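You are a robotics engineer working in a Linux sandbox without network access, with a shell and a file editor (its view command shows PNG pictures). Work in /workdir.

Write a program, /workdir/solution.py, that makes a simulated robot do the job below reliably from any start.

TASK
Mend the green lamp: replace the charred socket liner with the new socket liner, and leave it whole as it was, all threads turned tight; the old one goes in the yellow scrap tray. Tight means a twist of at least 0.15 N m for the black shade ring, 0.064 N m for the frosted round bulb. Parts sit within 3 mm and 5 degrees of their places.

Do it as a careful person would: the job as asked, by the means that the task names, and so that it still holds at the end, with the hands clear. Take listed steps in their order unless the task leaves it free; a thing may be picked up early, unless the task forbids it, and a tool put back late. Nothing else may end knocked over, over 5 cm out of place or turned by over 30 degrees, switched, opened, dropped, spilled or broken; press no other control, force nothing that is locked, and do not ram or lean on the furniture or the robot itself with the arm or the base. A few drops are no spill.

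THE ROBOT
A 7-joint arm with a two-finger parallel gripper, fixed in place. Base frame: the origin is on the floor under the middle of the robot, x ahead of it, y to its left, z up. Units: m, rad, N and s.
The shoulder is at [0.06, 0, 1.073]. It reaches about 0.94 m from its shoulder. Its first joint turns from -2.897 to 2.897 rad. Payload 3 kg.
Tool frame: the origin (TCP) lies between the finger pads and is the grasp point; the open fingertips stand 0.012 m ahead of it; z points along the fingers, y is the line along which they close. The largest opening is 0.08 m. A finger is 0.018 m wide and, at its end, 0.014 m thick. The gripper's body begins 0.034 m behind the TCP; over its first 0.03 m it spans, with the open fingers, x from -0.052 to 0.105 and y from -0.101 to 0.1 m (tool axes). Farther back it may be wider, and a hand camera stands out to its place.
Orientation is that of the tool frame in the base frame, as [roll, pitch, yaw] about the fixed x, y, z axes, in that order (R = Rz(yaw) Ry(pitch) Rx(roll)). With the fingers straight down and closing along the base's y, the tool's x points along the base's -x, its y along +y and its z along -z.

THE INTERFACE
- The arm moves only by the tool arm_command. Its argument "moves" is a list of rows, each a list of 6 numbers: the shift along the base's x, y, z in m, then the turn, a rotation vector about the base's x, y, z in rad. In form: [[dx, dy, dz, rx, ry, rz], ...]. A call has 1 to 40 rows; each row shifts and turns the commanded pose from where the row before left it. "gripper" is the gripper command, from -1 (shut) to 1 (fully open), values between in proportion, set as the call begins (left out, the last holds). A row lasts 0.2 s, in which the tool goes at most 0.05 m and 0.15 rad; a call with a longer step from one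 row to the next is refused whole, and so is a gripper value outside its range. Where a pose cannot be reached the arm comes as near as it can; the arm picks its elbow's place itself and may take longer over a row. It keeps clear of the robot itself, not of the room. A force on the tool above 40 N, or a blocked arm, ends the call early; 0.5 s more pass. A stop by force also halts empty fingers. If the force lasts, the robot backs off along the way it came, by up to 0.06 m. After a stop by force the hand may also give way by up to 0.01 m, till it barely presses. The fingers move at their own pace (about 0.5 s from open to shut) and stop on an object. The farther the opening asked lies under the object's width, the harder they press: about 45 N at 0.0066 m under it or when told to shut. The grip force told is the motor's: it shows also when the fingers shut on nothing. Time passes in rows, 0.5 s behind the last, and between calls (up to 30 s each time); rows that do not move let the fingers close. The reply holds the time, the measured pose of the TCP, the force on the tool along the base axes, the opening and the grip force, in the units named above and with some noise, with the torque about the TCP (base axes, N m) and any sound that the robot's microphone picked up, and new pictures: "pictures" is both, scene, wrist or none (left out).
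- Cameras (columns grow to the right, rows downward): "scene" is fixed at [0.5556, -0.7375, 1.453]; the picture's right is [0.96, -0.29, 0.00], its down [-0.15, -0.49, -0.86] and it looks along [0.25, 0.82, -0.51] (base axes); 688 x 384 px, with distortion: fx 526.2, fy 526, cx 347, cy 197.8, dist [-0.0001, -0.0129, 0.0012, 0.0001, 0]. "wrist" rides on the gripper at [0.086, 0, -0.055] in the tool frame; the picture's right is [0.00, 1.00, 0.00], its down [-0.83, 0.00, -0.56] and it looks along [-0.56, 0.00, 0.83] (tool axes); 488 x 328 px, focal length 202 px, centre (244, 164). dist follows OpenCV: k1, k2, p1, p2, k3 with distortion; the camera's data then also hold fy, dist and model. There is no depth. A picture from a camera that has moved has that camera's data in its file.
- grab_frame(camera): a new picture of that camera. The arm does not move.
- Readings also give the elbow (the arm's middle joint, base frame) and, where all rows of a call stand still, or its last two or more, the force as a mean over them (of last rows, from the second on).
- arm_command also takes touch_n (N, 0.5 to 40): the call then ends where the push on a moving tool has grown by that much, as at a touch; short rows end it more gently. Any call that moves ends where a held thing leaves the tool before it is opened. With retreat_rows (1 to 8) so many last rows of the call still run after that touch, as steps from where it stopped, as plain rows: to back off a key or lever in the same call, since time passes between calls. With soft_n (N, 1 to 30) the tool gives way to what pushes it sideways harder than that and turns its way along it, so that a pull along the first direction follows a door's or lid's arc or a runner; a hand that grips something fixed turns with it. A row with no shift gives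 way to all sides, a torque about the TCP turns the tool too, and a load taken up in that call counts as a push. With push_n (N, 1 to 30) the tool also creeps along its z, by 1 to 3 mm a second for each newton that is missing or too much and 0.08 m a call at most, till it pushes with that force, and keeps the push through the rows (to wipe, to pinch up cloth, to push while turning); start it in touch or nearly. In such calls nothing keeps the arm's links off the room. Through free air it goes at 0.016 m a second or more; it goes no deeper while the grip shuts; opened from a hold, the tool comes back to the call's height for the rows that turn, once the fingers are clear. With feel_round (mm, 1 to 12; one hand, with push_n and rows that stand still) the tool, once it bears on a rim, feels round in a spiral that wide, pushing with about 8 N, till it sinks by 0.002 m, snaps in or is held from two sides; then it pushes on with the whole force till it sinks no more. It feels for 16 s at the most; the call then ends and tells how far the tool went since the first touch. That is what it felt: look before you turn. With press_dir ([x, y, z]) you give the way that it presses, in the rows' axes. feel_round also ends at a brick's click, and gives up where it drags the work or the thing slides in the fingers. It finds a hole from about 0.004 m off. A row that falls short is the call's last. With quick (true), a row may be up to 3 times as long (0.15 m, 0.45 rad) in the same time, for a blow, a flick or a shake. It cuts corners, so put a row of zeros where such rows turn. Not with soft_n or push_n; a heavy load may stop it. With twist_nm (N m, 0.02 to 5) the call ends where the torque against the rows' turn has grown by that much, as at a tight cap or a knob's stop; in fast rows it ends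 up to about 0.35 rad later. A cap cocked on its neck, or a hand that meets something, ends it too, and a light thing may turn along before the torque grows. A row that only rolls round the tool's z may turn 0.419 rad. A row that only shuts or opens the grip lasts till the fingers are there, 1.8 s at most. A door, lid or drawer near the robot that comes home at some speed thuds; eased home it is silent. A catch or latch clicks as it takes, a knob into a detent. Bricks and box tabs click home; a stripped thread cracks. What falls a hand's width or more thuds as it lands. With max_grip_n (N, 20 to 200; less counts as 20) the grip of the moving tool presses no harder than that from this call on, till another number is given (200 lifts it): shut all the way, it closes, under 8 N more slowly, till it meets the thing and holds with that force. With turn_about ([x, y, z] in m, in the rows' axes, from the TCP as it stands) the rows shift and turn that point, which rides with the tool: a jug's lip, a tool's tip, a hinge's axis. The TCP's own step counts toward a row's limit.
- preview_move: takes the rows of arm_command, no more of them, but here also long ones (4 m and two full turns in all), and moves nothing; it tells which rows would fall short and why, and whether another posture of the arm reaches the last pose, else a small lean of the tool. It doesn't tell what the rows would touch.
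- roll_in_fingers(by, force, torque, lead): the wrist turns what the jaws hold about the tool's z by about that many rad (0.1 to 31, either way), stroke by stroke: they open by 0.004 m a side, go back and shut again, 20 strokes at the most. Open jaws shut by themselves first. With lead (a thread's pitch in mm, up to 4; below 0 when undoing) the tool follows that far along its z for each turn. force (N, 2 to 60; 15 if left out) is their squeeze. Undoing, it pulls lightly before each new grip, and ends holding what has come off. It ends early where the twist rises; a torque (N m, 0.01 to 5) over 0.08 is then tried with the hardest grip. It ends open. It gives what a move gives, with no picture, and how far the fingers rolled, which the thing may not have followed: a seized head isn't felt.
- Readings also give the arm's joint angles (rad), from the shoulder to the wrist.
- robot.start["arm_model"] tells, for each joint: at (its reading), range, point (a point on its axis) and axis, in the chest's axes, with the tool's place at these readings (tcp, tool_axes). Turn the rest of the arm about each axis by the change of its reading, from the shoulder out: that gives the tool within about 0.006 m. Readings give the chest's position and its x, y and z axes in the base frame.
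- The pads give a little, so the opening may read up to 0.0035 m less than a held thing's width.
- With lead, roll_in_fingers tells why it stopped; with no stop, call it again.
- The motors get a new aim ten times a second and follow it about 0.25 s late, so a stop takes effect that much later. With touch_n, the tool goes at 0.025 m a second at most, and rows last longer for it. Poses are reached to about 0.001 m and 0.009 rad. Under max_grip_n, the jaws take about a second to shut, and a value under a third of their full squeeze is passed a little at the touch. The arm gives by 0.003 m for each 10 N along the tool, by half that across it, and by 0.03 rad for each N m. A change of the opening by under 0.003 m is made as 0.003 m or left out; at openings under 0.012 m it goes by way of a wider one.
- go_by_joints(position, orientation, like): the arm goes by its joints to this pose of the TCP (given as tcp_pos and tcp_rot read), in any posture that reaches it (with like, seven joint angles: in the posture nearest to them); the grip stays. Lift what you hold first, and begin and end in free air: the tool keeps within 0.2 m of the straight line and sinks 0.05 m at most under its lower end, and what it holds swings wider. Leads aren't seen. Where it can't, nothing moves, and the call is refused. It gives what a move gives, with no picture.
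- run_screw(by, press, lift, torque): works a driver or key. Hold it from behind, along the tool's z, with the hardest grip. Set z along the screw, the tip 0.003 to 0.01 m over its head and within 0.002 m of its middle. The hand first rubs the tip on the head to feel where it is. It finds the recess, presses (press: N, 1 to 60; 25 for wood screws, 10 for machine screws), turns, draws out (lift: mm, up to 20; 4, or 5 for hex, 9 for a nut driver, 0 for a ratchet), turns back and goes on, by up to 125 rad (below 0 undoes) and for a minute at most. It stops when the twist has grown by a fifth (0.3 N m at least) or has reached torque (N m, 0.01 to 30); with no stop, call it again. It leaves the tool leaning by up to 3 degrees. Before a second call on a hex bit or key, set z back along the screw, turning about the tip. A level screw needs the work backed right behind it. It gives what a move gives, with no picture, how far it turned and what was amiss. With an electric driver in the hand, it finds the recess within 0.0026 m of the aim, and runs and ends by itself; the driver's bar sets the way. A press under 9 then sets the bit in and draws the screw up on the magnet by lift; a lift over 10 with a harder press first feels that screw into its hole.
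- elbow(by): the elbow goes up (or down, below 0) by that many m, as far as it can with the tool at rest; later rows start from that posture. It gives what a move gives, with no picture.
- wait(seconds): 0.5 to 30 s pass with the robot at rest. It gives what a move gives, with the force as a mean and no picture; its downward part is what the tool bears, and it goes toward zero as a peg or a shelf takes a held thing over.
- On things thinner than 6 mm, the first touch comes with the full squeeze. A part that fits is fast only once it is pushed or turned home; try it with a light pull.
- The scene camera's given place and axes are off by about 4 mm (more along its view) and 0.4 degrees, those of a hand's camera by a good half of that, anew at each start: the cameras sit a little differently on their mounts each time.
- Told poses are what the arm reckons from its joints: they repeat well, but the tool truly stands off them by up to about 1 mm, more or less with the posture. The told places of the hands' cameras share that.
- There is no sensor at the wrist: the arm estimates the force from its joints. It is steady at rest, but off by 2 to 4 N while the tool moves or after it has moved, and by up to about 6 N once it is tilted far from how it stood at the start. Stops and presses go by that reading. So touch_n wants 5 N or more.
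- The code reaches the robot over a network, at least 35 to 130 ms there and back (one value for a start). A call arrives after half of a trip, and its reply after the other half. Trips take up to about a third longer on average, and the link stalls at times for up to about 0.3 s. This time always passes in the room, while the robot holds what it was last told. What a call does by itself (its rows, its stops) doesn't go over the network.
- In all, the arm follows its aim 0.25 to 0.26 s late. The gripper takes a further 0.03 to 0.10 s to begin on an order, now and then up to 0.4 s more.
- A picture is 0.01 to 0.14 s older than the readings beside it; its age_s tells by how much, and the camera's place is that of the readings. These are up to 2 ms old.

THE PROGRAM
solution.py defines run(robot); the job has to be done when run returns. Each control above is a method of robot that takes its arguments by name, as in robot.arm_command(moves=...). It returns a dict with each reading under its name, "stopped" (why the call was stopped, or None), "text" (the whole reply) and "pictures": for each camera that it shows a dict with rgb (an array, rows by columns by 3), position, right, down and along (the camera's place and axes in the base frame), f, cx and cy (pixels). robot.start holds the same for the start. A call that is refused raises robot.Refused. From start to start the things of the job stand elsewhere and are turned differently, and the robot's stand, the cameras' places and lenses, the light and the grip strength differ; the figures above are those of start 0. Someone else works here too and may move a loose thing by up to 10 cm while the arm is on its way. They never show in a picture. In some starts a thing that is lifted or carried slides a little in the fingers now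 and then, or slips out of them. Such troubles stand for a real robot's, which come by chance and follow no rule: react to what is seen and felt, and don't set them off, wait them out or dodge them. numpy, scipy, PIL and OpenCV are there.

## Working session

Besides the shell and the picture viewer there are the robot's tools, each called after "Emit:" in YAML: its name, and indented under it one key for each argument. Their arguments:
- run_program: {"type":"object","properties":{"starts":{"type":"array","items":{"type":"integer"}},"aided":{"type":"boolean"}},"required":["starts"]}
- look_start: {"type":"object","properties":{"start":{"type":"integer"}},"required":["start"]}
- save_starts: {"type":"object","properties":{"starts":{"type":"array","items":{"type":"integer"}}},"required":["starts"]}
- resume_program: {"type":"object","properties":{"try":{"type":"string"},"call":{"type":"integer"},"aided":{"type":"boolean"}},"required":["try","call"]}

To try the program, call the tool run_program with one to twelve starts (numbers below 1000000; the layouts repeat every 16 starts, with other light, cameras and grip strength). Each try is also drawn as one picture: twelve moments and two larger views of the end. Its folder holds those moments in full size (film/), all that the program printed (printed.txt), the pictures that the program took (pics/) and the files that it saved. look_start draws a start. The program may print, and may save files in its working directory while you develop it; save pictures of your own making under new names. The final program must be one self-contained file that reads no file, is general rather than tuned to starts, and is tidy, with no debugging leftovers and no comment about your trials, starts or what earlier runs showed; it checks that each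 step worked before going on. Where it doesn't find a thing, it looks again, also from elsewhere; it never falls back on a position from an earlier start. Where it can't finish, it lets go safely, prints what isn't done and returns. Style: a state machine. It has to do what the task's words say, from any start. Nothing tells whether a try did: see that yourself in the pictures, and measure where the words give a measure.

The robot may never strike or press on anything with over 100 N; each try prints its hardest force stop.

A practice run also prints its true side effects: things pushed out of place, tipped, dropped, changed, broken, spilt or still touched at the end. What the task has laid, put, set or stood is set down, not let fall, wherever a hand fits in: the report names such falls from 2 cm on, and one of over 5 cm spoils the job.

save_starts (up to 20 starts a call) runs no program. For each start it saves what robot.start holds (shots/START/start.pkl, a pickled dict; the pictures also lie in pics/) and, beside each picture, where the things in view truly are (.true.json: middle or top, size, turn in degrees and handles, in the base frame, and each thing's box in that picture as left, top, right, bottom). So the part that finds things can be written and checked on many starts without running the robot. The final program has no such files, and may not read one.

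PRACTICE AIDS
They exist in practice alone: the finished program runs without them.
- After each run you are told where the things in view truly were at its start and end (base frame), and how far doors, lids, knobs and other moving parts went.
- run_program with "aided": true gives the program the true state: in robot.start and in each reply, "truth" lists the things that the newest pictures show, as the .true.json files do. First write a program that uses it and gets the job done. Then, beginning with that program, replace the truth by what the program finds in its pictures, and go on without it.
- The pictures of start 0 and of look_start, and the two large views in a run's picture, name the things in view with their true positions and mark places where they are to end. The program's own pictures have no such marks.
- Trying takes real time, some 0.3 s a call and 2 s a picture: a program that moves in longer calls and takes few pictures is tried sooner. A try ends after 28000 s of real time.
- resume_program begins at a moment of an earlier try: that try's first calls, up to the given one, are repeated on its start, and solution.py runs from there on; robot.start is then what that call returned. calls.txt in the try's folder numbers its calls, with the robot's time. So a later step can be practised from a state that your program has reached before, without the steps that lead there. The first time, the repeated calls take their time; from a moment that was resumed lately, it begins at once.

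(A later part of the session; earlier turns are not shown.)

```bash
cd /workdir; ls; ls dev; wc -l src/*; cat dev/build.sh
```

```text
dev
pics
runs
shots
solution.py
src
start0
ba.py
build.sh
dbg.py
drops.py
e1.py
e10.py
e11.py
e12.py
e13.py
e14.py
e15.py
e16.py
e17.py
e18.py
e19.py
e2.py
e20.py
e21.py
e22.py
e23.py
e24.py
e25.py
e26.py
e27.py
e28.py
e29.py
e3.py
e30.py
e31.py
e4.py
e5.py
e6.py
e7.py
e8.py
e9.py
ed.py
fault.py
faults.json
hook.py
lib.py
m_scene0.png
m_scene1.png
m_wrist0.png
m_wrist1.png
mk.sh
mk2.sh
mont.py
mounts.pkl
pk.py
queue.json
resume.py
src_bak1
src_bak2
t1.py
t2.py
t3.py
tile.py
v.png
v1.py
v10.py
v10b.py
v11.py
v12.py
v13.py
v14.py
v15.py
v16.py
v17.py
v18.py
v19.py
v2.png
v2.py
v20.py
v21.py
v22.py
v23.py
v3.py
v4.py
v5.py
v6.py
v7.py
v8.py
v9.py
vis.py
vlib.py
  109 src/a_head.py
   22 src/b_shapes.py
  213 src/b_vision.py
  159 src/c_arm.py
  288 src/d_bench.py
  133 src/e_plan.py
  413 src/f_job.py
 1337 total
#!/bin/sh
# build.sh [extra files...]
cd /workdir && cat src/a_head.py src/b_vision.py src/b_shapes.py src/c_arm.py src/d_bench.py src/e_plan.py src/f_job.py "$@" > solution.py && python -c "import ast;ast.parse(open('solution.py').read())" && wc -l solution.py
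```

```bash
cd /workdir; cat src/a_head.py src/c_arm.py
```

```text
"""Mend the green lamp: take it apart, swap the charred socket liner for the new one, build it up again.

The dome is parked on the board and the bulb in its wooden block. The brass shell, the shade and the ring
come off and go back as one piece, called "shade" here. All parts are round, so they are found by fitting
their outlines to the wrist camera's pictures. Lengths are in m, those of the outlines in mm.
"""
from collections import Counter
from contextlib import suppress
from enum import Enum
from functools import lru_cache
from itertools import product

import cv2
import numpy as np
from scipy.spatial.transform import Rotation

UP = np.array([0.0, 0.0, 1.0])
FLAT = np.array([1.0, 1.0, 0.0])
FINGERS_DOWN = np.diag([-1.0, 1.0, -1.0])


class Setback(Exception):
    """A step did not work out; the state machine looks again and repeats it."""


class NoGrip(Setback):
    """A part is out of reach or hemmed in."""


# ---------------------------------------------------------------- geometry

def unit(v):
    v = np.asarray(v, float)
    return v / np.maximum(np.linalg.norm(v, axis=-1, keepdims=True), 1e-12)


def heading(angle):
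    return np.array([np.cos(angle), np.sin(angle), 0.0])


def wrap(angle):
    return (angle + np.pi) % (2 * np.pi) - np.pi


def apart(a, b):
    """Distance on the level."""
    return np.linalg.norm(np.asarray(a)[..., :2] - np.asarray(b)[..., :2], axis=-1)


def square_grid(middle, spread, step):
    ticks = step * np.arange(-int(spread / step), int(spread / step) + 1)
    return middle + np.stack(np.meshgrid(ticks, ticks, [0.0]), -1)[:, :, 0]


def pose(point, yaw, tilt=0.0, roll=0.0):
    """Hand pose. The wrist camera looks along yaw; tilt swings the fingertips that way, roll to its left."""
    return np.array([point[0], point[1], point[2], yaw, tilt, roll], float)


def frame(hand):
    return Rotation.from_euler("ZYX", [hand[3], -hand[4], hand[5]]).as_matrix() @ FINGERS_DOWN


def attitude(axis, yaw, tilt):
    """Yaw, tilt and roll of a hand that is tilted by that much against an axis, with its pads parallel to it."""
    x, y, z = axis @ heading(yaw), axis @ heading(yaw + np.pi / 2), axis[2]
    tilt += np.arctan2(-x, z)
    return yaw, tilt, np.arctan2(-y, z * np.cos(tilt) - x * np.sin(tilt))


def carried(points, hand):
    return hand[:3] + points @ frame(hand).T


def raised(hand, distance, way=UP):
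    return hand + np.r_[distance * way, 0.0, 0.0, 0.0]


def at_height(hand, z, way=UP):
    return raised(hand, (z - hand[2]) / way[2], way)


class Place:
    """Where a round part is: the middle of its lower end and the direction of its axis.
    `open_side` is the direction from which the fingers get to it."""

    def __init__(self, foot, axis=UP):
        self.foot = np.array(foot, float)
        self.axis = unit(axis)
        side = unit(np.cross(self.axis, [1.0, 0, 0] if abs(self.axis[0]) < 0.9 else [0, 1.0, 0]))
        self.axes = np.array([side, np.cross(self.axis, side), self.axis])
        self.lean = np.arccos(np.clip(self.axis[2], -1, 1))
        self.upright, self.lying = self.lean < 0.06, self.lean > 1.1
        self.open_side = UP if self.upright or self.lying else self.axis

    def along(self, distance):
        return self.foot + distance * self.axis

    def local(self, points):
        return (points - self.foot) @ self.axes.T

    def spread(self, points):
        return self.foot + points @ self.axes

    def seen_from(self, hand):
        return Place((self.foot - hand[:3]) @ frame(hand), self.axis @ frame(hand))

    def carried_by(self, hand):
        return Place(carried(self.foot, hand), frame(hand) @ self.axis)


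# ---------------------------------------------------------------- the arm

class Arm:
    """Moves the tool to absolute poses and keeps track of what has been commanded."""

    def __init__(self, robot):
        self.robot = robot
        model = robot.start["arm_model"]
        points = np.array(model["point"])
        self.shoulder = np.array(robot.start["chest position"]) + points[1] @ np.array(robot.start["chest axes"])
        self.stretch = np.linalg.norm(points[3] - points[1]) + np.linalg.norm(points[4] - points[3])
        to_tcp = np.array(model["tcp"]) - points[5]
        self.hand_length = to_tcp @ unit(model["axis"][6])
        self.wrist_offset = np.sqrt(to_tcp @ to_tcp - self.hand_length ** 2)
        self.heard = ""
        self.read(robot.start)
        self.aim = self.at.copy()

    def read(self, reply):
        self.reply = reply
        turn = Rotation.from_euler("xyz", reply["tcp_rot"]).as_matrix() @ FINGERS_DOWN
        yaw, pitch, roll = Rotation.from_matrix(turn).as_euler("ZYX")
        joints = reply["joint angles"]
        rough = self.bearing(reply["tcp_pos"]) - joints[6]
        self.at = pose(reply["tcp_pos"], rough + wrap(yaw - rough), -pitch, roll)
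        self.width = reply["gripper_width"]
        self.force = np.array(reply["ft_force"])
        self.stopped = reply.get("stopped") or ""
        self.heard += " ".join(line for line in reply["text"].split("\n") if line.startswith("heard"))

    def bearing(self, point):
        return np.arctan2(point[1] - self.shoulder[1], point[0] - self.shoulder[0])

    def slack(self, p):
        """How much the arm could still stretch at this pose; below 0 it is out of reach."""
        along = frame(p)[:, 2]
        flange = p[:3] - self.hand_length * along
        inward = self.shoulder - flange
        wrist = flange + self.wrist_offset * unit(inward - along * (inward @ along))
        return self.stretch - 0.003 - np.linalg.norm(wrist - self.shoulder)

    def within_reach(self, p):
        p = p.copy()
        p[:3] += min(1.1 * self.slack(p), 0) * heading(self.bearing(p))
        return p

    def usable_yaws(self, point, yaws):
        """Those of the headings that the last joint allows, counted within its range."""
        middle = self.bearing(point) + 0.75
        off = wrap(np.asarray(yaws) - middle)
        return middle + off[np.abs(off) < 2.4]

    def move(self, *targets, step=0.035, turn=0.13, rest=1, **options):
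        """Go through the poses on straight lines. Returns why the motion stopped early, or ''."""
        rows, ends, here = [], [], self.aim
        for target in targets:
            change = target - here
            spin_only = np.abs(change[[0, 1, 2, 4, 5]]).max() < 1e-9 and np.abs(here[4:]).max() < 1e-9
            limit = 0.4 if spin_only and turn >= 0.13 else turn
            count = max(np.linalg.norm(change[:3]) / step, np.abs(change[3:]).sum() / limit, 1)
            for share in np.linspace(0, 1, int(np.ceil(count)) + 1)[1:]:
                last = ends[-1] if ends else self.aim
                ends.append(here + share * change)
                spin = Rotation.from_matrix(frame(ends[-1]) @ frame(last).T).as_rotvec()
                rows.append([float(x) for x in np.round(np.r_[ends[-1][:3] - last[:3], spin], 7)])
            here = target
        rows += [[0.0] * 6] * rest
        ends += [here] * rest
        pictures = options.pop("pictures", None)
        for first in range(0, len(rows), 40):
            if pictures and first + 40 >= len(rows):
                options["pictures"] = pictures
            start, end = self.aim, ends[min(first + 40, len(rows)) - 1]
            self.read(self.robot.arm_command(moves=rows[first:first + 40], **options))
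            self.aim = end.copy()
            if self.stopped:
                self.aim = self.at.copy()
                if "row's line" in self.stopped and len(targets) == 1:
                    line = end - start
                    self.aim = start + line * ((self.at - start)[:3] @ line[:3]) / max(line[:3] @ line[:3], 1e-12)
                break
        return self.stopped

    def go(self, *targets, **options):
        """A move through free air, which must arrive."""
        for _ in range(3):
            if self.move(*targets, **options):
                raise Setback("a move was stopped: " + self.stopped)
            miss = self.at - targets[-1]
            if np.linalg.norm(miss[:3]) < 0.0015 and np.abs(miss[3:]).max() < 0.013:
                return
            self.aim = self.at.copy()
            targets = targets[-1:]
        if np.linalg.norm(miss[:3]) > 0.004:
            raise Setback("the arm does not reach its aim")

    def open(self, width, **options):
        self.move(self.aim, gripper=float(width / 0.04 - 1), **options)

    def shut(self, force, **options):
        self.move(self.aim, gripper=-1.0, max_grip_n=force, **options)
        return self.width

    def lower(self, z, way=UP):
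        """Go down along that line until something bears the hand. Returns False if it got to z without that."""
        stop = None
        while self.move(at_height(self.aim, z, way), step=0.005, rest=0, touch_n=7.0):
            if "force on the tool changed" not in self.stopped:
                raise Setback("lowering was stopped: " + self.stopped)
            if stop is not None and stop - self.at[2] < 0.001:
                return True
            stop = self.at[2]
        return False

    def press(self, force):
        """Push down in small steps until something snaps home or that force is reached, then ease off."""
        self.heard, unloaded = "", self.force[2]
        for _ in range(20):
            if self.move(raised(self.aim, -0.0015), rest=2) or "snap" in self.heard or self.force[2] - unloaded > force:
                break
        self.move(at_height(self.aim, self.at[2]))

    def turn_to_stop(self, most):
        """Turn clockwise in small steps until the torque at rest stands well out of its estimate's wavering."""
        for _ in range(int(most / 0.02)):
            self.move(pose(self.aim, self.aim[3] - 0.02), rest=2)
            if self.reply["moment"][2] > 0.36:
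                self.move(pose(self.aim, self.at[3]))
                return True
        return False

    def roll(self, **options):
        self.read(self.robot.roll_in_fingers(**options))
        self.aim = self.at.copy()
        return self.stopped


def box_points(x, y, z, gap=0.008):
    """Points on the walls and the front face of a box in the tool frame."""
    axes = [np.linspace(a, b, int(np.ceil((b - a) / gap)) + 1) for a, b in (x, y, z)]
    grid = np.stack(np.meshgrid(*axes, indexing="ij"), -1).reshape(-1, 3)
    return grid[np.isin(grid[:, 0], x) | np.isin(grid[:, 1], y) | (grid[:, 2] == z[1])]


HAND_BODY = np.vstack([box_points((-0.022, 0.022), (-0.101, 0.101), (-0.045, -0.034), 0.012),
                       box_points((-0.03, 0.03), (-0.102, 0.102), (-0.1, -0.056), 0.015),
                       box_points((-0.054, -0.03), (-0.019, 0.019), (-0.08, -0.042), 0.014),
                       box_points((0.03, 0.07), (-0.008, 0.008), (-0.09, -0.062), 0.016),
                       box_points((0.07, 0.107), (-0.016, 0.016), (-0.08, -0.045), 0.014),
                       box_points((-0.06, 0.06), (-0.06, 0.06), (-0.28, -0.12), 0.03)])


@lru_cache
def hand_points(width):
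    finger = np.vstack([box_points((-0.009, 0.009), (width / 2, width / 2 + 0.014), (-0.008, 0.012)),
                        box_points((-0.011, 0.011), (width / 2, width / 2 + 0.031), (-0.034, -0.016), 0.012)])
    return np.vstack([HAND_BODY, finger, finger * [1, -1, 1]])
```

```bash
cd /workdir; cat src/e_plan.py
```

```text
# ---------------------------------------------------------------- where the hand goes

HOVER = 0.055


class Planner:
    """Chooses places and hand poses that are within reach and leave room to the things round about."""

    YAWS = np.linspace(-np.pi, np.pi, 48, endpoint=False)

    def __init__(self, arm, bench):
        self.arm, self.bench = arm, bench

    def option(self, part, pivot, point, yaw, tilt, roll, lean, way=UP):
        """The cost and the pose that bring `pivot` (tool frame) to the point, leant outward if the reach needs it."""
        off = self.arm.bearing(point) - yaw
        for angle in np.arange(0, lean + 0.01, 0.02):
            hand = pose(point, yaw, tilt + angle * np.cos(off), roll + angle * np.sin(off))
            hand[:3] -= frame(hand) @ pivot
            slack = min(self.arm.slack(hand), self.arm.slack(raised(hand, HOVER, way)))
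            if slack > 0.001:
                points = carried(hand_points(part.opening), hand)
                points = np.vstack([points + back * way for back in (0, 0.02, 0.04)])
                gaps = np.array(self.bench.gaps(points, part) + self.bench.wall_gaps(points))
                if gaps.min() < 0:
                    break
                crowding = (np.maximum(0.015 - gaps, 0) ** 2).sum() / 0.005 ** 2
                turn = abs(yaw - self.arm.aim[3])
                turning = 0.05 * (abs(off) + turn) + 0.5 * (turn > 0.05 and apart(hand, self.arm.aim) < 0.02)
                return crowding + turning + 3 * (angle + max(abs(tilt) - 0.7, 0)) + 20 * max(0.01 - slack, 0), hand
        return np.inf, None

    def releases(self, part, grip, target, lean):
        """Ways to stand the gripped part upright on the target; the charred liner may be laid there as well."""
        x, y, z = FINGERS_DOWN @ grip.axis
        tilt, roll = (angle * (abs(angle) > 0.025) for angle in (np.arctan2(x, np.hypot(y, z)), np.arctan2(y, z)))
        pivot, point = grip.foot, target.foot
        if part is self.bench.old and z < 0.6:
            pivot, point = grip.along(LINER.height / 2), target.along(LINER.radius)
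            tilt, roll = np.arctan2(x, z) - np.sign(x) * np.pi / 2, 0.0
        yaws = self.arm.usable_yaws(point, self.YAWS) if abs(roll) < 0.5 and abs(tilt) < 1.3 else []
        options = [self.option(part, pivot, point, yaw, tilt, roll, lean) for yaw in yaws]
        return [(cost, hand) for cost, hand in options if hand is not None]

    def release(self, part, target, lean):
        options = self.releases(part, self.bench.grip, target, lean)
        if not options:
            raise Setback(f"there is no way to set the {part.name} down")
        return min(options, key=lambda x: x[0] + 0.5 * abs(wrap(part.spin + x[1][3])))[1]

    def grip(self, part, target, lean, most_tilt):
        """The pose to grip a part in, such that it can be set on the target afterwards."""
        place, best = Place(part.place.foot) if part.place.upright else part.place, (np.inf, None)
        way, higher, headings = place.open_side, 0.0, [self.YAWS]
        shifts = (0.0, 0.008, -0.009) if part.shape is LINER and not part.seated else (0.0,)
        if place.lying:
            higher, most_tilt = 0.004, 0.7
            headings = np.arctan2(place.axis[1], place.axis[0]) + np.array([[0], [np.pi]])
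        elif not place.upright:
            higher, most_tilt = 0.002, 0.3
        tilts = sorted(np.arange(-most_tilt, most_tilt + 0.01, 0.1), key=abs)
        for shift, yaws, tilt in product(shifts, headings, tilts):
            awkward = abs(tilt) + 0.3 * (tilt < -0.01) + 6 * (shift != 0)
            if awkward >= best[0]:
                continue
            point = place.along(part.grip + shift) + higher * UP
            releases = self.releases(part, place.seen_from(pose(point, *attitude(way, yaws[0], tilt))), target, lean)
            for yaw in self.arm.usable_yaws(point, yaws):
                cost, hand = self.option(part, np.zeros(3), point, *attitude(way, yaw, tilt), 0.04, way)
                for more, end in releases if hand is not None else ():
                    total = awkward + cost + more + 0.5 * abs(wrap(part.spin + end[3] - hand[3]))
                    best = min(best, (total, hand), key=lambda x: x[0])
        if best[1] is None:
            raise NoGrip(f"there is no way to grip the {part.name}")
        return best[1]

    def spots(self, part, footing):
        """Bare places for a part on the side of the lamp away from the tray, with their costs."""
        bench, board, radius = self.bench, self.bench.board, part.shape.radius
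        spots = board.grid(0.01)
        spots = spots[((spots - bench.base.place.foot) @ bench.tray_side() < -radius)
                      & (board.inside_by(spots) > footing) & (board.local(spots)[:, 1] < board.half[1] - 0.085)]
        tilt = np.arccos(-bench.grip.axis[2].clip(-1, 1)) if bench.held is part else 0.8 * part.tilt
        upright, tilted = (np.array([self.arm.slack(pose(spot + part.grip * UP, self.arm.bearing(spot), angle))
                                     for spot in spots]) for angle in (0.0, tilt))
        to_lamp = apart(spots, bench.base.place.foot) - radius - SHADE.radius
        to_liner = apart(spots, bench.new.place.foot) - radius - LINER.radius
        costs = (pinch(to_lamp, 0.025) + pinch(to_liner, 0.045) + 2 * to_lamp + 10 * np.maximum(0.01 - upright, 0)
                 + 20 * overlap(spots, bench.base.place.foot, bench.new.place.foot, radius + LINER.radius))
        usable = (tilted > 0.005) & (apart(spots[:, None], bench.clutter).min(axis=1, initial=1) > radius + 0.004)
        return spots[usable], costs[usable]

    def parking(self, part):
        """Where to park the dome or the shade. The dome's place leaves room for the shade, and a free way to it."""
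        dome, shade, lamp = self.bench.dome, self.bench.shade, self.bench.base.place.foot
        domes, dome_costs = self.spots(dome, 0.04) if part is dome else (dome.place.foot[None], np.zeros(1))
        shades, shade_costs = self.spots(shade, 0.028)
        between = apart(domes[:, None], shades) - DOME.radius - SHADE.radius
        costs = (dome_costs[:, None] + shade_costs + pinch(between, 0.025)
                 + 30 * overlap(domes[:, None], lamp, shades, DOME.radius + SHADE.radius)
                 + 20 * overlap(self.bench.new.place.foot, lamp, shades, LINER.radius + SHADE.radius))
        if not np.isfinite(costs).any():
            raise Setback(f"there is no room to park the {part.name}")
        for_dome, for_shade = np.unravel_index(np.argmin(costs), costs.shape)
        return Place(domes[for_dome] if part is dome else shades[for_shade])

    def way(self, target, opening):
        """Up, across and down to the target, no higher than the things in between ask."""
        start, bench = self.arm.aim, self.bench
        load = hand_points(opening)
        if bench.held:
            load = np.vstack([load, bench.grip.spread(bench.held.shape.points)])
        count = int(apart(start, target) / 0.01 + abs(start[3] - target[3]) / 0.15) + 2
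        for z in max(start[2], target[2]) + np.arange(0, 0.2, 0.01):
            across = np.linspace(at_height(start, z), at_height(target, z), count)
            if all(min(bench.gaps(carried(load, hand), bench.held)) > 0.018 for hand in across):
                break
        corners = [hand for hand, end in ((across[0], start), (across[-1], target)) if hand[2] > end[2] + 0.002]
        return [self.arm.within_reach(hand) for hand in corners] + [target]


def pinch(gap, wanted):
    """The cost of a gap that is narrower than wanted."""
    return np.where(gap > 0.008, (np.maximum(wanted - gap, 0) / 0.01) ** 2, np.inf)


def overlap(points, start, end, reach):
    """By how much something that is carried from start to end would pass over things at these points."""
    line = (end - start) * FLAT
    share = ((points - start) * line).sum(axis=-1, keepdims=True) / (line ** 2).sum(axis=-1, keepdims=True)
    return np.maximum(reach - apart(points, start + share.clip(0, 1) * line), 0)
```

```bash
cd /workdir; cat src/f_job.py
```

```text
# ---------------------------------------------------------------- the job

class State(Enum):
    SURVEY = "find the lamp and the things round it"
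    DOME_OFF = "take the dome off"
    BULB_OUT = "unscrew the bulb"
    SHADE_OFF = "pull the shell off, with shade and ring"
    OLD_LINER_OUT = "put the charred liner in the scrap tray"
    NEW_LINER_IN = "fit the new liner"
    SHADE_ON = "put the shell back, with shade and ring"
    RING_TIGHT = "press the shell home and tighten the ring"
    BULB_IN = "screw the bulb in tight"
    DOME_ON = "put the dome back"
    CHECK = "check the lamp and the tray"


class Job:
    """The states' actions, and the motions that they share."""

    PERCH = 0.027
    THREAD_PITCH = 2.8
    RING_TORQUE, BULB_TORQUE = 0.22, 0.08

    def __init__(self, robot):
        self.robot, self.arm = robot, Arm(robot)
        self.start = self.arm.at.copy()
        self.mount = np.zeros(6)
        self.bench = self.planner = self.taken_from = None

    # ---- looking

    def look(self):
        arm, bench = self.arm, self.bench
        view = View(self.robot.grab_frame(camera="wrist")["pictures"]["wrist"], self.mount)
        if bench and bench.held:
            if arm.width < bench.held.width / 2:
                raise Setback(f"the {bench.held.name} has slipped out of the fingers")
            bench.measure_grip(view, arm.at)
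        for side in (1, -1):
            view.blank(view.clear, carried((FINGER_OUTLINE + [0, arm.width / 2, 0]) * [1, side, 1], arm.at))
        return view

    def lookout(self, board, along=0.0, back=0.19, turn=0.0):
        point = board.middle + along * board.axes[0] - back * board.axes[1] + 0.29 * UP
        return self.arm.within_reach(pose(point, board.yaw + turn))

    def search(self, thing, view):
        """Find a thing that is not where it was: in this picture, or else from all round the board."""
        bench = self.bench
        if thing.shape is LINER and bench.next_on_lamp(thing) and apart(thing.place.foot, bench.base.place.foot) < 0.03:
            if self.feel_for(thing):
                return
            view = self.look()
        thing.lost, thing.confirmed = True, False
        stands = [self.lookout(bench.board, along, back, turn) for along in (-0.18, 0.0, 0.18)
                  for back, turn in ((0.14, 0.0), (0.04, 1.5), (0.04, -1.5))]
        while not bench.find(thing, [view]):
            if not stands:
                raise Setback(f"the {thing.name} is nowhere to be seen")
            stands.sort(key=lambda hand: apart(hand, self.arm.at) + 0.1 * abs(hand[3] - self.arm.at[3]))
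            self.travel(stands.pop(0))
            view = self.look()

    def feel_for(self, liner):
        """A liner lost over the lamp shows badly there, so the fingers feel for it.
        One that is perched on the core is lifted off; one in its seat is left there."""
        arm, bench = self.arm, self.bench

        def felt_at(z):
            arm.open(0.05)
            arm.lower(z)
            return arm.shut(liner.force) > liner.width - 0.003

        liner.place, liner.seated, liner.lost = bench.seat(liner, self.PERCH), True, False
        hand = self.hover(lambda: self.planner.grip(liner, liner.place, 0.0, 0.1), bench.base)
        if felt_at(hand[2]):
            self.lift(liner, hand)
            return True
        liner.place, liner.seated = bench.seat(liner), felt_at(hand[2] - self.PERCH)
        self.withdraw(liner)
        return liner.seated

    def review(self, main):
        """Measure one thing anew, and make sure that the loose parts in sight have stayed where they were.
        One that a search finds in its old place only shows badly from here; it is not searched for again."""
        bench, view = self.bench, self.look()
        main = bench.marker() if main and main.seated else main
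        loose = [part for part in (bench.dome, bench.bulb, bench.shade, bench.new)
                 if not part.seated and part not in (main, bench.held)]
        gone = [thing for thing in [main] + loose if thing and not bench.follow(thing, view, thing is main)]
        for thing in gone:
            if not thing.confirmed:
                believed = thing.place.foot
                self.search(thing, view)
                thing.confirmed = np.linalg.norm(thing.place.foot - believed) < 0.008
        return view

    def find_lost(self):
        for thing in self.bench.things if self.bench else ():
            if thing.lost:
                self.search(thing, self.look())

    # ---- handling

    def travel(self, target, opening=None):
        options = {} if opening is None else {"gripper": opening / 0.04 - 1}
        self.arm.go(*self.planner.way(target, max(opening or 0, self.arm.width)), step=0.028, **options)

    def hover(self, plan, thing, opening=None):
        """Go over the planned pose, look at the thing there and plan again, until plan and picture agree."""
        def planned():
            pose_there = plan()
            return pose_there, raised(pose_there, HOVER, thing.place.open_side if thing else UP)

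        hand, over = planned()
        for _ in range(4):
            self.travel(over, opening)
            view = self.review(thing)
            if thing is self.bench.bulb and thing.seated:
                self.bench.height_in_lamp(thing, view)
            hand, over = planned()
            change = np.abs(over - self.arm.aim)
            if change[:3].max() < 0.006 and change[3:].max() < 0.15:
                self.arm.go(over)
                return hand
        raise Setback("things keep moving")

    def reach_for(self, part, target, lean, most_tilt):
        """Bring the open fingers round a part; in an upright shade they feel for its floor."""
        arm = self.arm
        hand = self.hover(lambda: self.planner.grip(part, target(), lean, most_tilt), part, part.opening)
        way = part.place.open_side
        if arm.lower(hand[2] - 0.012 * (part is self.bench.shade and part.place.upright), way):
            arm.go(at_height(hand, arm.at[2] + 0.001, way))
        if abs(arm.at[2] - hand[2]) > 0.005:
            raise Setback(f"the fingers do not get down round the {part.name} as they should")
        return hand

    def close_on(self, part):
        if abs(self.arm.shut(part.force) - part.width) > 0.004:
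            part.seated, part.lost = False, True
            raise Setback(f"the fingers have not closed on the {part.name}")

    def take(self, part, target, lean=0.0):
        """Grip a part in a way that suits its target, free it from the lamp and lift it."""
        bench = self.bench
        if bench.held is part:
            return
        hand = self.reach_for(part, target, lean, part.tilt)
        if part is bench.bulb and part.seated:
            self.unscrew(part)
        else:
            self.close_on(part)
        if part is bench.shade and part.seated:
            self.rock_loose()
        self.lift(part, hand)

    def lift(self, part, hand):
        """Raise a part that was gripped in that pose, and see how it sits in the fingers."""
        arm = self.arm
        self.bench.pick_up(part, part.place.seen_from(hand), arm.at)
        self.taken_from = arm.at.copy()
        arm.go(raised(arm.aim, HOVER), step=0.015)
        self.review(None)

    def gives(self, pull):
        """Whether the gripped part follows a light pull; the arm's own give keeps the force small."""
        home = self.arm.at.copy()
        self.arm.move(at_height(self.arm.aim, home[2] + pull))
        return self.arm.at[2] - home[2] > 0.5 * pull

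    def unscrew(self, bulb):
        """A bulb at the very start of its thread would turn the lamp with it, so that one is lifted out."""
        arm = self.arm
        if bulb.place.foot[2] > self.bench.seat(bulb, 0.004).foot[2]:
            self.close_on(bulb)
            if self.gives(0.004):
                return
            arm.move(raised(arm.aim, -0.004))
        if not any("come off" in arm.roll(by=-20, force=bulb.force, lead=-self.THREAD_PITCH) for _ in range(2)):
            raise Setback("the bulb has not come off its thread")

    def rock_loose(self):
        """The shell's push fit may hold more than the lamp weighs, so it is rocked under a light pull."""
        pulled = raised(self.arm.aim, 0.0013)
        for angle in (0.02, 0.03, 0.04, 0.05, 0.06):
            rock = pose(np.zeros(3), 0.0, 0.0, angle)
            self.arm.move(pulled, pulled + rock, pulled - rock, pulled, turn=0.03)
            if self.gives(0.003):
                return
        self.arm.move(raised(pulled, -0.0013))
        raise Setback("the shell does not come loose")

    def set_down(self, part, target, onto, lean=0.0):
        """Lower the held part until its target bears it. If it stops on a rim, try again a little to each side."""
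        arm = self.arm
        hand = self.hover(lambda: self.planner.release(part, target(), lean), onto)
        rest = hand[2] + part.shape.radius * abs(np.sin(2 * self.bench.grip.carried_by(hand).lean)) / 2
        asides = [raised(hand, 0.0013, heading(hand[3] + k * np.pi / 3)) for k in (0, 1, -1, 2, -2, 3)]
        borne = arm.lower(rest - 0.012)
        while borne and arm.at[2] > rest + 0.0055 and asides:
            z = arm.at[2] + 0.004
            arm.go(at_height(arm.aim, z), at_height(asides.pop(0), z))
            borne = arm.lower(rest - 0.012)
        if not borne or abs(arm.at[2] - rest) > 0.0055:
            raise Setback(f"the {part.name} does not come to rest where it should")
        self.bench.release(arm.at)

    def withdraw(self, part):
        self.arm.open(part.opening)
        self.arm.go(raised(self.arm.aim, HOVER), step=0.02)

    def carry(self, part, target, onto=None, lean=0.0):
        """Move a part to its target, let go and see where it stands."""
        self.take(part, target, lean)
        self.set_down(part, target, onto, lean)
        self.withdraw(part)
        return self.review(part)

    def put_on_lamp(self, part, offset, height):
        """Fit a part, unless it is in place; it must sit within that offset from the axis and height over its seat."""
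        bench = self.bench

        def in_place():
            miss = part.place.foot - bench.seat(part).foot
            return bench.held is not part and apart(miss, UP) < offset and abs(miss[2]) < height

        if not in_place():
            self.carry(part, lambda: bench.seat(part), bench.base)
        if not in_place():
            raise Setback(f"the {part.name} does not sit right on the lamp")
        part.seated = True
        part.place = bench.seat(part)

    # ---- states

    def survey(self):
        """Find the dome, calibrate the wrist camera on it, then find the rest."""
        arm = self.arm
        self.bench = None
        overview, dome = self.find_dome()
        over, bearing = dome.along(DOME.height + 0.045), arm.bearing(dome.foot)
        arm.go(arm.within_reach(at_height(pose(over, bearing), arm.aim[2])), gripper=1.0)
        views = []
        for turn, tilt in ((-1.5, 0.0), (3.0, 0.0), (1.5, 0.0), (0.0, 0.0), (0.0, 0.5)):
            arm.go(arm.within_reach(pose(over, bearing + turn, tilt)))
            views.append(self.look())
        self.mount, dome = calibrate(views, dome)
        overview.remount(self.mount)
        views.append(overview)
        self.bench = Bench(dome, views)
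        self.planner = Planner(arm, self.bench)
        for thing in self.bench.things:
            if thing.lost:
                self.bench.find(thing, views)

    def find_dome(self):
        """Go to where the scene camera shows the board, or else look round for it, and find the dome on it."""
        arm = self.arm
        level = arm.shoulder[2] - 0.3
        board = board_in(View(self.robot.grab_frame(camera="scene")["pictures"]["scene"]), level)
        stands = [self.lookout(board)] if board else []
        stands += [at_height(pose(arm.shoulder + 0.45 * heading(angle), angle), self.start[2])
                   for angle in (0.0, 0.7, 1.4, 0.0, -0.7, -1.4)]
        arm.go(at_height(arm.aim, self.start[2]))
        for stand in stands:
            arm.go(stand)
            board = board_in(self.look(), level)
            for along in (0.0, -0.12, 0.12) if board else ():
                arm.go(self.lookout(board, along))
                view = self.look()
                dome = dome_in(view)
                if dome:
                    return view, dome
        raise Setback("the lamp is nowhere to be seen")

    def dome_off(self):
        self.carry(self.bench.dome, lambda: self.planner.parking(self.bench.dome))

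    def bulb_out(self):
        bench = self.bench
        self.carry(bench.bulb, lambda: Place(bench.block.place.foot * FLAT + bench.level * UP), bench.block, 0.04)
        if apart(bench.bulb.place.foot, bench.block.place.foot) > 0.007:
            raise Setback("the bulb does not stand in its block")

    def shade_off(self):
        self.carry(self.bench.shade, lambda: self.planner.parking(self.bench.shade))

    def old_liner_out(self):
        """A liner that has fallen is set down properly. If the parked parts hem it in, the last check returns to it."""
        bench = self.bench
        try:
            self.carry(bench.old, lambda: Place(bench.tray.place.along(0.004)), bench.tray, 0.5)
        except NoGrip:
            if not bench.old.seated and not bench.dome.seated:
                return
            raise
        if not bench.scrapped():
            raise Setback("the charred liner is not in the tray")

    def new_liner_in(self):
        self.put_on_lamp(self.bench.new, 0.004, 0.004)

    def shade_on(self):
        self.put_on_lamp(self.bench.shade, 0.004, 0.004)

    def ring_tight(self):
        """A shell that is not home would turn with the ring, so the ring's torque proves both."""
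        arm, shade = self.arm, self.bench.shade
        hand = self.reach_for(shade, lambda: shade.place, 0.0, 0.0)
        self.close_on(shade)
        arm.press(30)
        arm.open(shade.opening)
        arm.go(at_height(hand, arm.at[2] + 0.005))
        if "twist" not in arm.roll(by=0.8, force=25, torque=self.RING_TORQUE):
            raise Setback("the ring does not get tight")
        self.withdraw(shade)
        self.review(shade)

    def bulb_in(self):
        arm, bench, bulb = self.arm, self.bench, self.bench.bulb

        def thread_start():
            return bench.seat(bulb, 0.007)

        if bulb.seated:
            self.reach_for(bulb, lambda: bulb.place, 0.0, 0.0)
        else:
            self.take(bulb, thread_start)
            self.set_down(bulb, thread_start, bench.base)
            bulb.seated = True
        if np.abs(arm.aim[4:]).max() > 0.02:
            arm.open(bulb.width + 0.005)
            arm.go(pose(thread_start().along(bulb.grip), arm.aim[3]))
        if not any("twist" in arm.roll(by=20, force=15, torque=self.BULB_TORQUE, lead=self.THREAD_PITCH)
                   for _ in range(2)):
            raise Setback("the bulb does not get tight")
        arm.go(pose(bench.base.place.foot * FLAT + arm.at[2] * UP, arm.bearing(arm.at) + 0.8))
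        self.close_on(bulb)
        if not arm.turn_to_stop(0.5):
            raise Setback("the bulb is not at the end of its thread")
        self.withdraw(bulb)
        over = bench.height_in_lamp(bulb, self.review(bulb))
        if over is None or over > 0.003:
            print("The bulb has jammed before it was home; it has to come out again.")
            return [State.BULB_OUT, State.BULB_IN]

    def dome_on(self):
        self.put_on_lamp(self.bench.dome, 0.002, 0.003)

    def check(self):
        """A last look, from well clear of everything. Returns the states that have to be gone through again."""
        bench = self.bench
        self.travel(self.lookout(bench.board, 0.1 * bench.tray_side() @ bench.board.axes[0], 0.14))
        view = self.review(bench.base)
        for thing in (bench.tray, bench.old):
            if not bench.follow(thing, view):
                self.search(thing, view)
        return [] if bench.scrapped() else [State.OLD_LINER_OUT, State.CHECK]

    # ---- troubles

    def recover(self):
        """Note what has been lost, let go of what is not free, and lift the hand."""
        arm, bench = self.arm, self.bench
        arm.read(self.robot.wait(seconds=1.0))
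        arm.aim = arm.at.copy()
        if bench is None:
            return
        if bench.held and arm.width < bench.held.width / 2:
            bench.held.lost = True
            bench.release(arm.at)
        if not bench.held:
            arm.open(min(arm.width + 0.012, 0.08))
        if arm.at[2] < bench.level + 0.24:
            arm.move(arm.within_reach(raised(arm.aim, HOVER)), step=0.015)

    def give_up(self):
        """Set what is still held back where it came from, and draw the hand away."""
        arm, bench = self.arm, self.bench
        if bench and bench.held:
            self.travel(raised(self.taken_from, HOVER))
            arm.lower(self.taken_from[2] - 0.02)
            self.withdraw(bench.held)
            bench.release(self.taken_from)
        arm.move(arm.within_reach(at_height(arm.aim, self.start[2])), step=0.02)


def run(robot):
    job = Job(robot)
    actions = {State.SURVEY: job.survey, State.DOME_OFF: job.dome_off, State.BULB_OUT: job.bulb_out,
               State.SHADE_OFF: job.shade_off, State.OLD_LINER_OUT: job.old_liner_out,
               State.NEW_LINER_IN: job.new_liner_in, State.SHADE_ON: job.shade_on, State.RING_TIGHT: job.ring_tight,
               State.BULB_IN: job.bulb_in, State.DOME_ON: job.dome_on, State.CHECK: job.check}
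    pending, tries = list(State), Counter()
    while pending and tries[pending[0]] < 6:
        state = pending[0]
        tries[state] += 1
        try:
            job.find_lost()
            pending[:1] = actions[state]() or []
        except (Setback, robot.Refused) as trouble:
            print(f"Trying to {state.value}: {trouble}")
            with suppress(Setback, robot.Refused):
                job.recover()
    if not pending:
        print("The lamp is mended, and the charred liner is in the scrap tray.")
        return
    with suppress(Setback, robot.Refused):
        job.give_up()
    print("Not done: " + "; ".join(state.value for state in pending))
```

```bash
cd /workdir; cat src/b_vision.py src/b_shapes.py
```

```text
class Shape:
    """A body of revolution. `section` runs outward, up and inward again as (radius, height).
    `rims` are circles that show as edges: (radius, height, 1 if brighter inside or -1 if outside)."""

    AROUND = np.linspace(0, 2 * np.pi, 121)
    CELL = 0.00025
    MARGIN = 0.03

    def __init__(self, section, rims=()):
        self.section = np.array(section, float) / 1000
        self.rims = np.array(rims, float).reshape(-1, 3) / [1000, 1000, 1]
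        self.radius, self.height = self.section.max(axis=0)
        skin = []
        for a, b in zip(self.section[:-1], self.section[1:]):
            normal = unit([b[1] - a[1], a[0] - b[0]])
            skin += [np.r_[point, normal] for point in np.linspace(a, b, int(np.linalg.norm(b - a) / 0.0015) + 2)]
        skin = np.array(skin)
        self.surface = np.concatenate([self.spun(skin[:, :2]), self.spun(skin[:, 2:])], -1)
        self.points = self.surface[::5, ::6, :3].reshape(-1, 3)
        size = (np.array([self.height + 2 * self.MARGIN, self.radius + self.MARGIN]) / self.CELL).astype(int)
        solid = np.zeros(size, np.uint8)
        cv2.fillPoly(solid, [np.round((self.section + [0, self.MARGIN]) / self.CELL).astype(np.int32)], 1)
        self.field = self.CELL * (cv2.distanceTransform(1 - solid, cv2.DIST_L2, 5)
                                  - cv2.distanceTransform(solid, cv2.DIST_L2, 5))

    def spun(self, profile):
        r, z = profile[:, :1], profile[:, 1:2]
        return np.stack([r * np.cos(self.AROUND), r * np.sin(self.AROUND), z + 0 * self.AROUND], -1)

    def distance(self, points):
        """From the body to points in its own frame; below 0 inside."""
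        column = np.minimum(np.hypot(points[..., 0], points[..., 1]) / self.CELL + 0.5, self.field.shape[1] - 1)
        row = np.clip((points[..., 2] + self.MARGIN) / self.CELL + 0.5, 0, self.field.shape[0] - 1)
        return self.field[row.astype(int), column.astype(int)]

    def hides(self, place, points, eye):
        """Which of the points lie behind this body, seen from the eye."""
        points, bound = place.local(points), np.hypot(self.radius, self.height / 2)
        rays = unit(place.local(eye) - points)
        to_middle = UP * self.height / 2 - points
        nearest = (to_middle * rays).sum(axis=1)
        hidden = (to_middle ** 2).sum(axis=1) - nearest ** 2 < bound ** 2
        steps = np.maximum(nearest[hidden, None] + np.arange(-bound, bound, 0.001), 0.0015)
        probes = points[hidden, None] + rays[hidden, None] * steps[..., None]
        hidden[hidden] = (self.distance(probes) < -1.2 * self.CELL).any(axis=1)
        return hidden

    def edges(self, place, view, spacing=2.5):
        """Points of the outlines and rims in sight, their normals across the line of sight, their signs."""
        eye = place.local(view.position)
        ring = self.spun(self.rims).reshape(-1, 3)
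        outward = unit(np.cross(np.cross(UP, ring), eye - ring)) * np.sign(eye[2] - ring[:, 2:])
        found = [np.c_[ring, outward, np.repeat(self.rims[:, 2], len(self.AROUND))]]
        facing = ((eye - self.surface[..., :3]) * self.surface[..., 3:]).sum(-1)
        for a, b in ((np.s_[:-1], np.s_[1:]), (np.s_[:, :-1], np.s_[:, 1:])):
            flips = facing[a] * facing[b] < 0
            share = (facing[a][flips] / (facing[a][flips] - facing[b][flips]))[:, None]
            found.append(np.c_[self.surface[a][flips] * (1 - share) + self.surface[b][flips] * share, 0 * share])
        found = np.vstack(found)
        points = place.spread(found[:, :3])
        pixels = view.project(points)[0]
        keep = np.flatnonzero(view.sees(pixels))
        keep = keep[~self.hides(place, points[keep], view.position)]
        keep = keep[np.unique((pixels[keep] / spacing).astype(int) @ [4096, 1], return_index=True)[1]]
        for shape, where in view.blockers:
            keep = keep[~shape.hides(where, points[keep], view.position)]
        return points[keep], unit(found[keep, 3:6]) @ place.axes, found[keep, 6]


# ---------------------------------------------------------------- pictures

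class View:
    """A picture with its camera, and what is known to stand in the way in it."""

    def __init__(self, picture, mount=np.zeros(6)):
        self.f = picture["f"]
        self.centre = np.array([picture["cx"], picture["cy"]]) - 0.5
        self.told = np.array(picture["position"]), unit([picture[k] for k in ("right", "down", "along")])
        self.remount(mount)
        self.rgb = cv2.GaussianBlur(picture["rgb"].astype(np.float32), (0, 0), 0.6)
        self.soft = cv2.GaussianBlur(self.rgb, (0, 0), 1.0)
        self.slopes = [cv2.Sobel(self.soft, cv2.CV_32F, dx, 1 - dx) / 8 for dx in (1, 0)]
        self.clear = np.zeros(self.rgb.shape[:2], np.uint8)
        self.clear[3:-12, 3:-3] = 1
        self.blockers = []

    def remount(self, mount):
        """Correct the told camera by a shift and a turn in its own axes."""
        position, axes = self.told
        self.position = position + mount[:3] @ axes
        self.axes = Rotation.from_rotvec(mount[3:]).as_matrix().T @ axes

    def blank(self, mask, points):
        """Clear the mask within the outline of these points."""
        cv2.fillConvexPoly(mask, cv2.convexHull(self.project(points)[0].clip(-9999, 9999).astype(np.int32)), 0)

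    def project(self, points):
        local = (points - self.position) @ self.axes.T
        depth = np.maximum(local[..., 2], 1e-3)
        return local[..., :2] * (self.f / depth)[..., None] + self.centre, depth

    def ray(self, pixel):
        return unit(np.r_[(np.asarray(pixel) - self.centre) / self.f, 1.0] @ self.axes)

    def on_level(self, pixel, z):
        ray = self.ray(pixel)
        return self.position + ray * (z - self.position[2]) / ray[2]

    @staticmethod
    def pick(image, pixels):
        grid = np.clip(pixels, -9, 2000).astype(np.float32).reshape(-1, pixels.shape[-2], 2)
        return cv2.remap(image, grid, None, cv2.INTER_LINEAR).reshape(pixels.shape[:-1] + image.shape[2:])

    def sees(self, pixels):
        return self.pick(self.clear, pixels) > 0

    def shows(self, mask, points):
        """Whether the picture's mask is set where these points lie."""
        return self.pick(mask.astype(np.uint8) * self.clear, self.project(points)[0]) > 0

    def colour(self, points):
        return np.median(self.pick(self.rgb, self.project(points)[0]), axis=0)

    def blueness(self, against=0):
        """Blue against red (0) or green (1), counted from that of the bluest things in sight."""
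        ratio = np.log((self.soft[..., 2] + 6) / (self.soft[..., against] + 6))
        return ratio - np.clip(np.percentile(ratio, 99), 0.2 - 0.2 * against, 0.7)

    def blue(self):
        return (self.blueness() > -0.28) & (self.blueness(1) > -0.22)

    def yellow(self):
        return self.blueness(1) < -0.9

    def pale(self):
        """What stands before the board, is brighter than it and has no strong colour."""
        blue, brightness = self.blue(), self.soft.sum(axis=-1)
        mask = np.zeros_like(self.clear)
        if blue.any():
            cv2.fillConvexPoly(mask, cv2.convexHull(largest_patch(blue)), 1)
            mask &= ~blue & ~self.yellow() & (brightness > np.median(brightness[blue]))
        return mask


def largest_patch(mask):
    """The outline of the largest patch in a mask, or None."""
    patches = cv2.findContours(mask.astype(np.uint8), cv2.RETR_EXTERNAL, cv2.CHAIN_APPROX_NONE)[0]
    return max(patches, key=cv2.contourArea) if patches else None


def sweep(shape, view, guess, spread, rise=0.0):
    """The best match among places up to `spread` aside of the guess and `rise` above or below it."""
    points, normals, signs = shape.edges(guess, view, spacing=3.5)
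    if len(points) < 8:
        return guess, 0.0
    step = max(1.5 * np.linalg.norm(guess.along(shape.height / 2) - view.position) / view.f, spread / 20)
    levels = step * np.arange(-int(rise / step), int(rise / step) + 1)
    shifts = np.vstack([square_grid(z * UP, spread, step).reshape(-1, 3) for z in levels])
    across = unit(normals @ view.axes[:2].T)
    scores = []
    for some in np.array_split(shifts, len(shifts) // 2000 + 1):
        gx, gy = (view.pick(slope, view.project(points + some[:, None])[0]) for slope in view.slopes)
        change = gx * across[:, :1] + gy * across[:, 1:]
        askew = np.linalg.norm(gx * across[:, 1:] - gy * across[:, :1], axis=-1)
        strength = np.linalg.norm(change, axis=-1) * (change.sum(-1) * signs <= 0)
        scores.append((np.maximum(strength - 1.5 * askew, 0) / (strength + 4)).sum(axis=1) / (len(points) + 4))
    scores = np.concatenate(scores)
    return Place(guess.foot + shifts[np.argmax(scores)], guess.axis), scores.max()


def edge_misses(view, edges, window):
    """For each edge point: how many pixels farther out the picture has its edge, and how strong that is."""
    points, normals, signs = edges
    across = unit(normals @ view.axes[:2].T)
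    offsets = np.arange(-window - 1, window + 1.25, 0.5)
    line = view.project(points)[0][:, None] + across[:, None] * offsets[:, None]
    beside = across[:, None, ::-1] * [1, -1]
    colours = sum(view.pick(view.rgb, line + k * beside) for k in (-1, 0, 1)) / 3
    change = colours[:, 2:] - colours[:, :-2]
    strength = np.linalg.norm(change, axis=-1) * (change.sum(-1) * signs[:, None] <= 0)
    before, here, after = strength[:, :-2], strength[:, 1:-1], strength[:, 2:]
    peaks = np.where((here >= before) & (here > after), here, 0)
    best = np.argmax(np.sqrt(peaks) * np.exp(-0.5 * (offsets[2:-2] / window) ** 2), axis=1)
    before, here, after, peak = (x[np.arange(len(best)), best] for x in (before, here, after, peaks))
    return offsets[2:-2][best] + 0.25 * (after - before) / np.maximum(2 * here - before - after, 1e-3), peak


def fit(shape, view, guess, height, lean=None):
    """Pull the shape onto the picture's edges; the guess may be off by about that height and lean.
    Returns the place and the share of the shape's edges that the picture bears out."""
    lean = lean or (0.01 if guess.upright else 0.1)
    loose = np.array([0.01, 0.01, height, lean, lean, 0.3])
    place, support = guess, 0.0
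    for window in (3.0, 3.0, 2.5, 2.0, 1.5, 1.5):
        points, normals, _ = edges = shape.edges(place, view)
        if len(points) < 10:
            return guess, 0.0
        misses, strength = edge_misses(view, edges, window)
        weights = strength ** 2 / (strength ** 2 + 5 ** 2)
        middle = place.along(shape.height / 2)
        scale = view.f / view.project(points)[1] / np.linalg.norm(normals @ view.axes[:2].T, axis=1)
        rows = np.c_[normals, np.cross(points - middle, normals)] * scale[:, None]
        off = np.r_[middle - guess.along(shape.height / 2), np.cross(guess.axis, place.axis)]
        change = np.zeros(6)
        for _ in range(4):
            weighted = rows.T * weights / (1 + ((misses - rows @ change) / (0.5 * window)) ** 2) ** 2
            change = np.linalg.solve(weighted @ rows + np.diag(loose ** -2), weighted @ misses - off / loose ** 2)
        support = np.mean(weights * (np.abs(misses - rows @ change) < 0.7))
        axis = Rotation.from_rotvec(change[3:]).apply(place.axis)
        place = Place(middle + change[:3] - axis * shape.height / 2, axis)
    return place, support


# ---------------------------------------------------------------- the things

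DOME = Shape([(0, 0), (54, 0), (54, 7.5), (62, 7.5), (62.1, 10.2), (61.4, 19.8), (59, 29.4), (55.2, 38), (50.5, 45.5),
              (44.4, 52.6), (36.6, 59), (28.5, 63.9), (18.7, 67.4), (11.5, 69.9), (11, 71.1), (5.9, 73.6), (6, 78.1),
              (10.9, 82.3), (11.8, 90.3), (8.9, 94.3), (0, 94.4)])
BULB = Shape([(0, 0), (2.9, 0), (6.8, 3.8), (6.7, 21.6), (7.8, 22.6), (9.6, 26.9), (13, 33), (16.7, 38)]
             + [(22.55 * np.cos(a), 53.3 + 22.55 * np.sin(a)) for a in np.radians(np.arange(-30, 91, 10))])
LINER = Shape([(11.3, 0), (14.2, 0), (14.3, 35.3), (11.3, 34.6), (11.3, 0)], rims=[(11.3, 34.6, -1)])
SHADE = Shape([(12, 0), (20, 0), (20, 11), (47, 13), (55.7, 22.5), (62, 25.2), (61.6, 40.7), (60.2, 40.2),
               (58, 28), (48, 17), (17.5, 15), (18, 36.4), (16.3, 39.2), (11.8, 39.3), (12, 0)],
              rims=[(61.6, 40.7, 1), (60.2, 40.2, -1), (11.8, 39.3, -1)])
BASE = Shape([(0, 0), (57.3, 0), (57.7, 10.6), (54.6, 16.8), (12, 22), (6.6, 26), (6.6, 41), (16.9, 44.7),
              (19.1, 54.6), (11.1, 54.4), (11, 87.5), (7.2, 87.4), (7.2, 72), (0, 72)], rims=[(7.2, 87.4, -1)])
HOLE = Shape([(7.5, 17.9), (7.6, 18)], rims=[(7.5, 18, -1)])
BLOCK = Shape([(7.5, 0), (21, 0), (21, 18), (7.5, 18), (7.5, 0)])
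TRAY = Shape([(0, 0), (56, 0), (56, 22), (38, 22), (38, 4), (0, 4)])
FINGER_OUTLINE = np.array([[x, y, z] for x in (-0.009, 0.009) for y, z in
                           ((0.001, 0.013), (0.015, 0.013), (0.001, -0.012), (0.006, -0.04), (0.04, -0.04))])
TRAY_HALF = np.array([0.049, 0.041])
LIKELY, SURE = 0.42, 0.65
```

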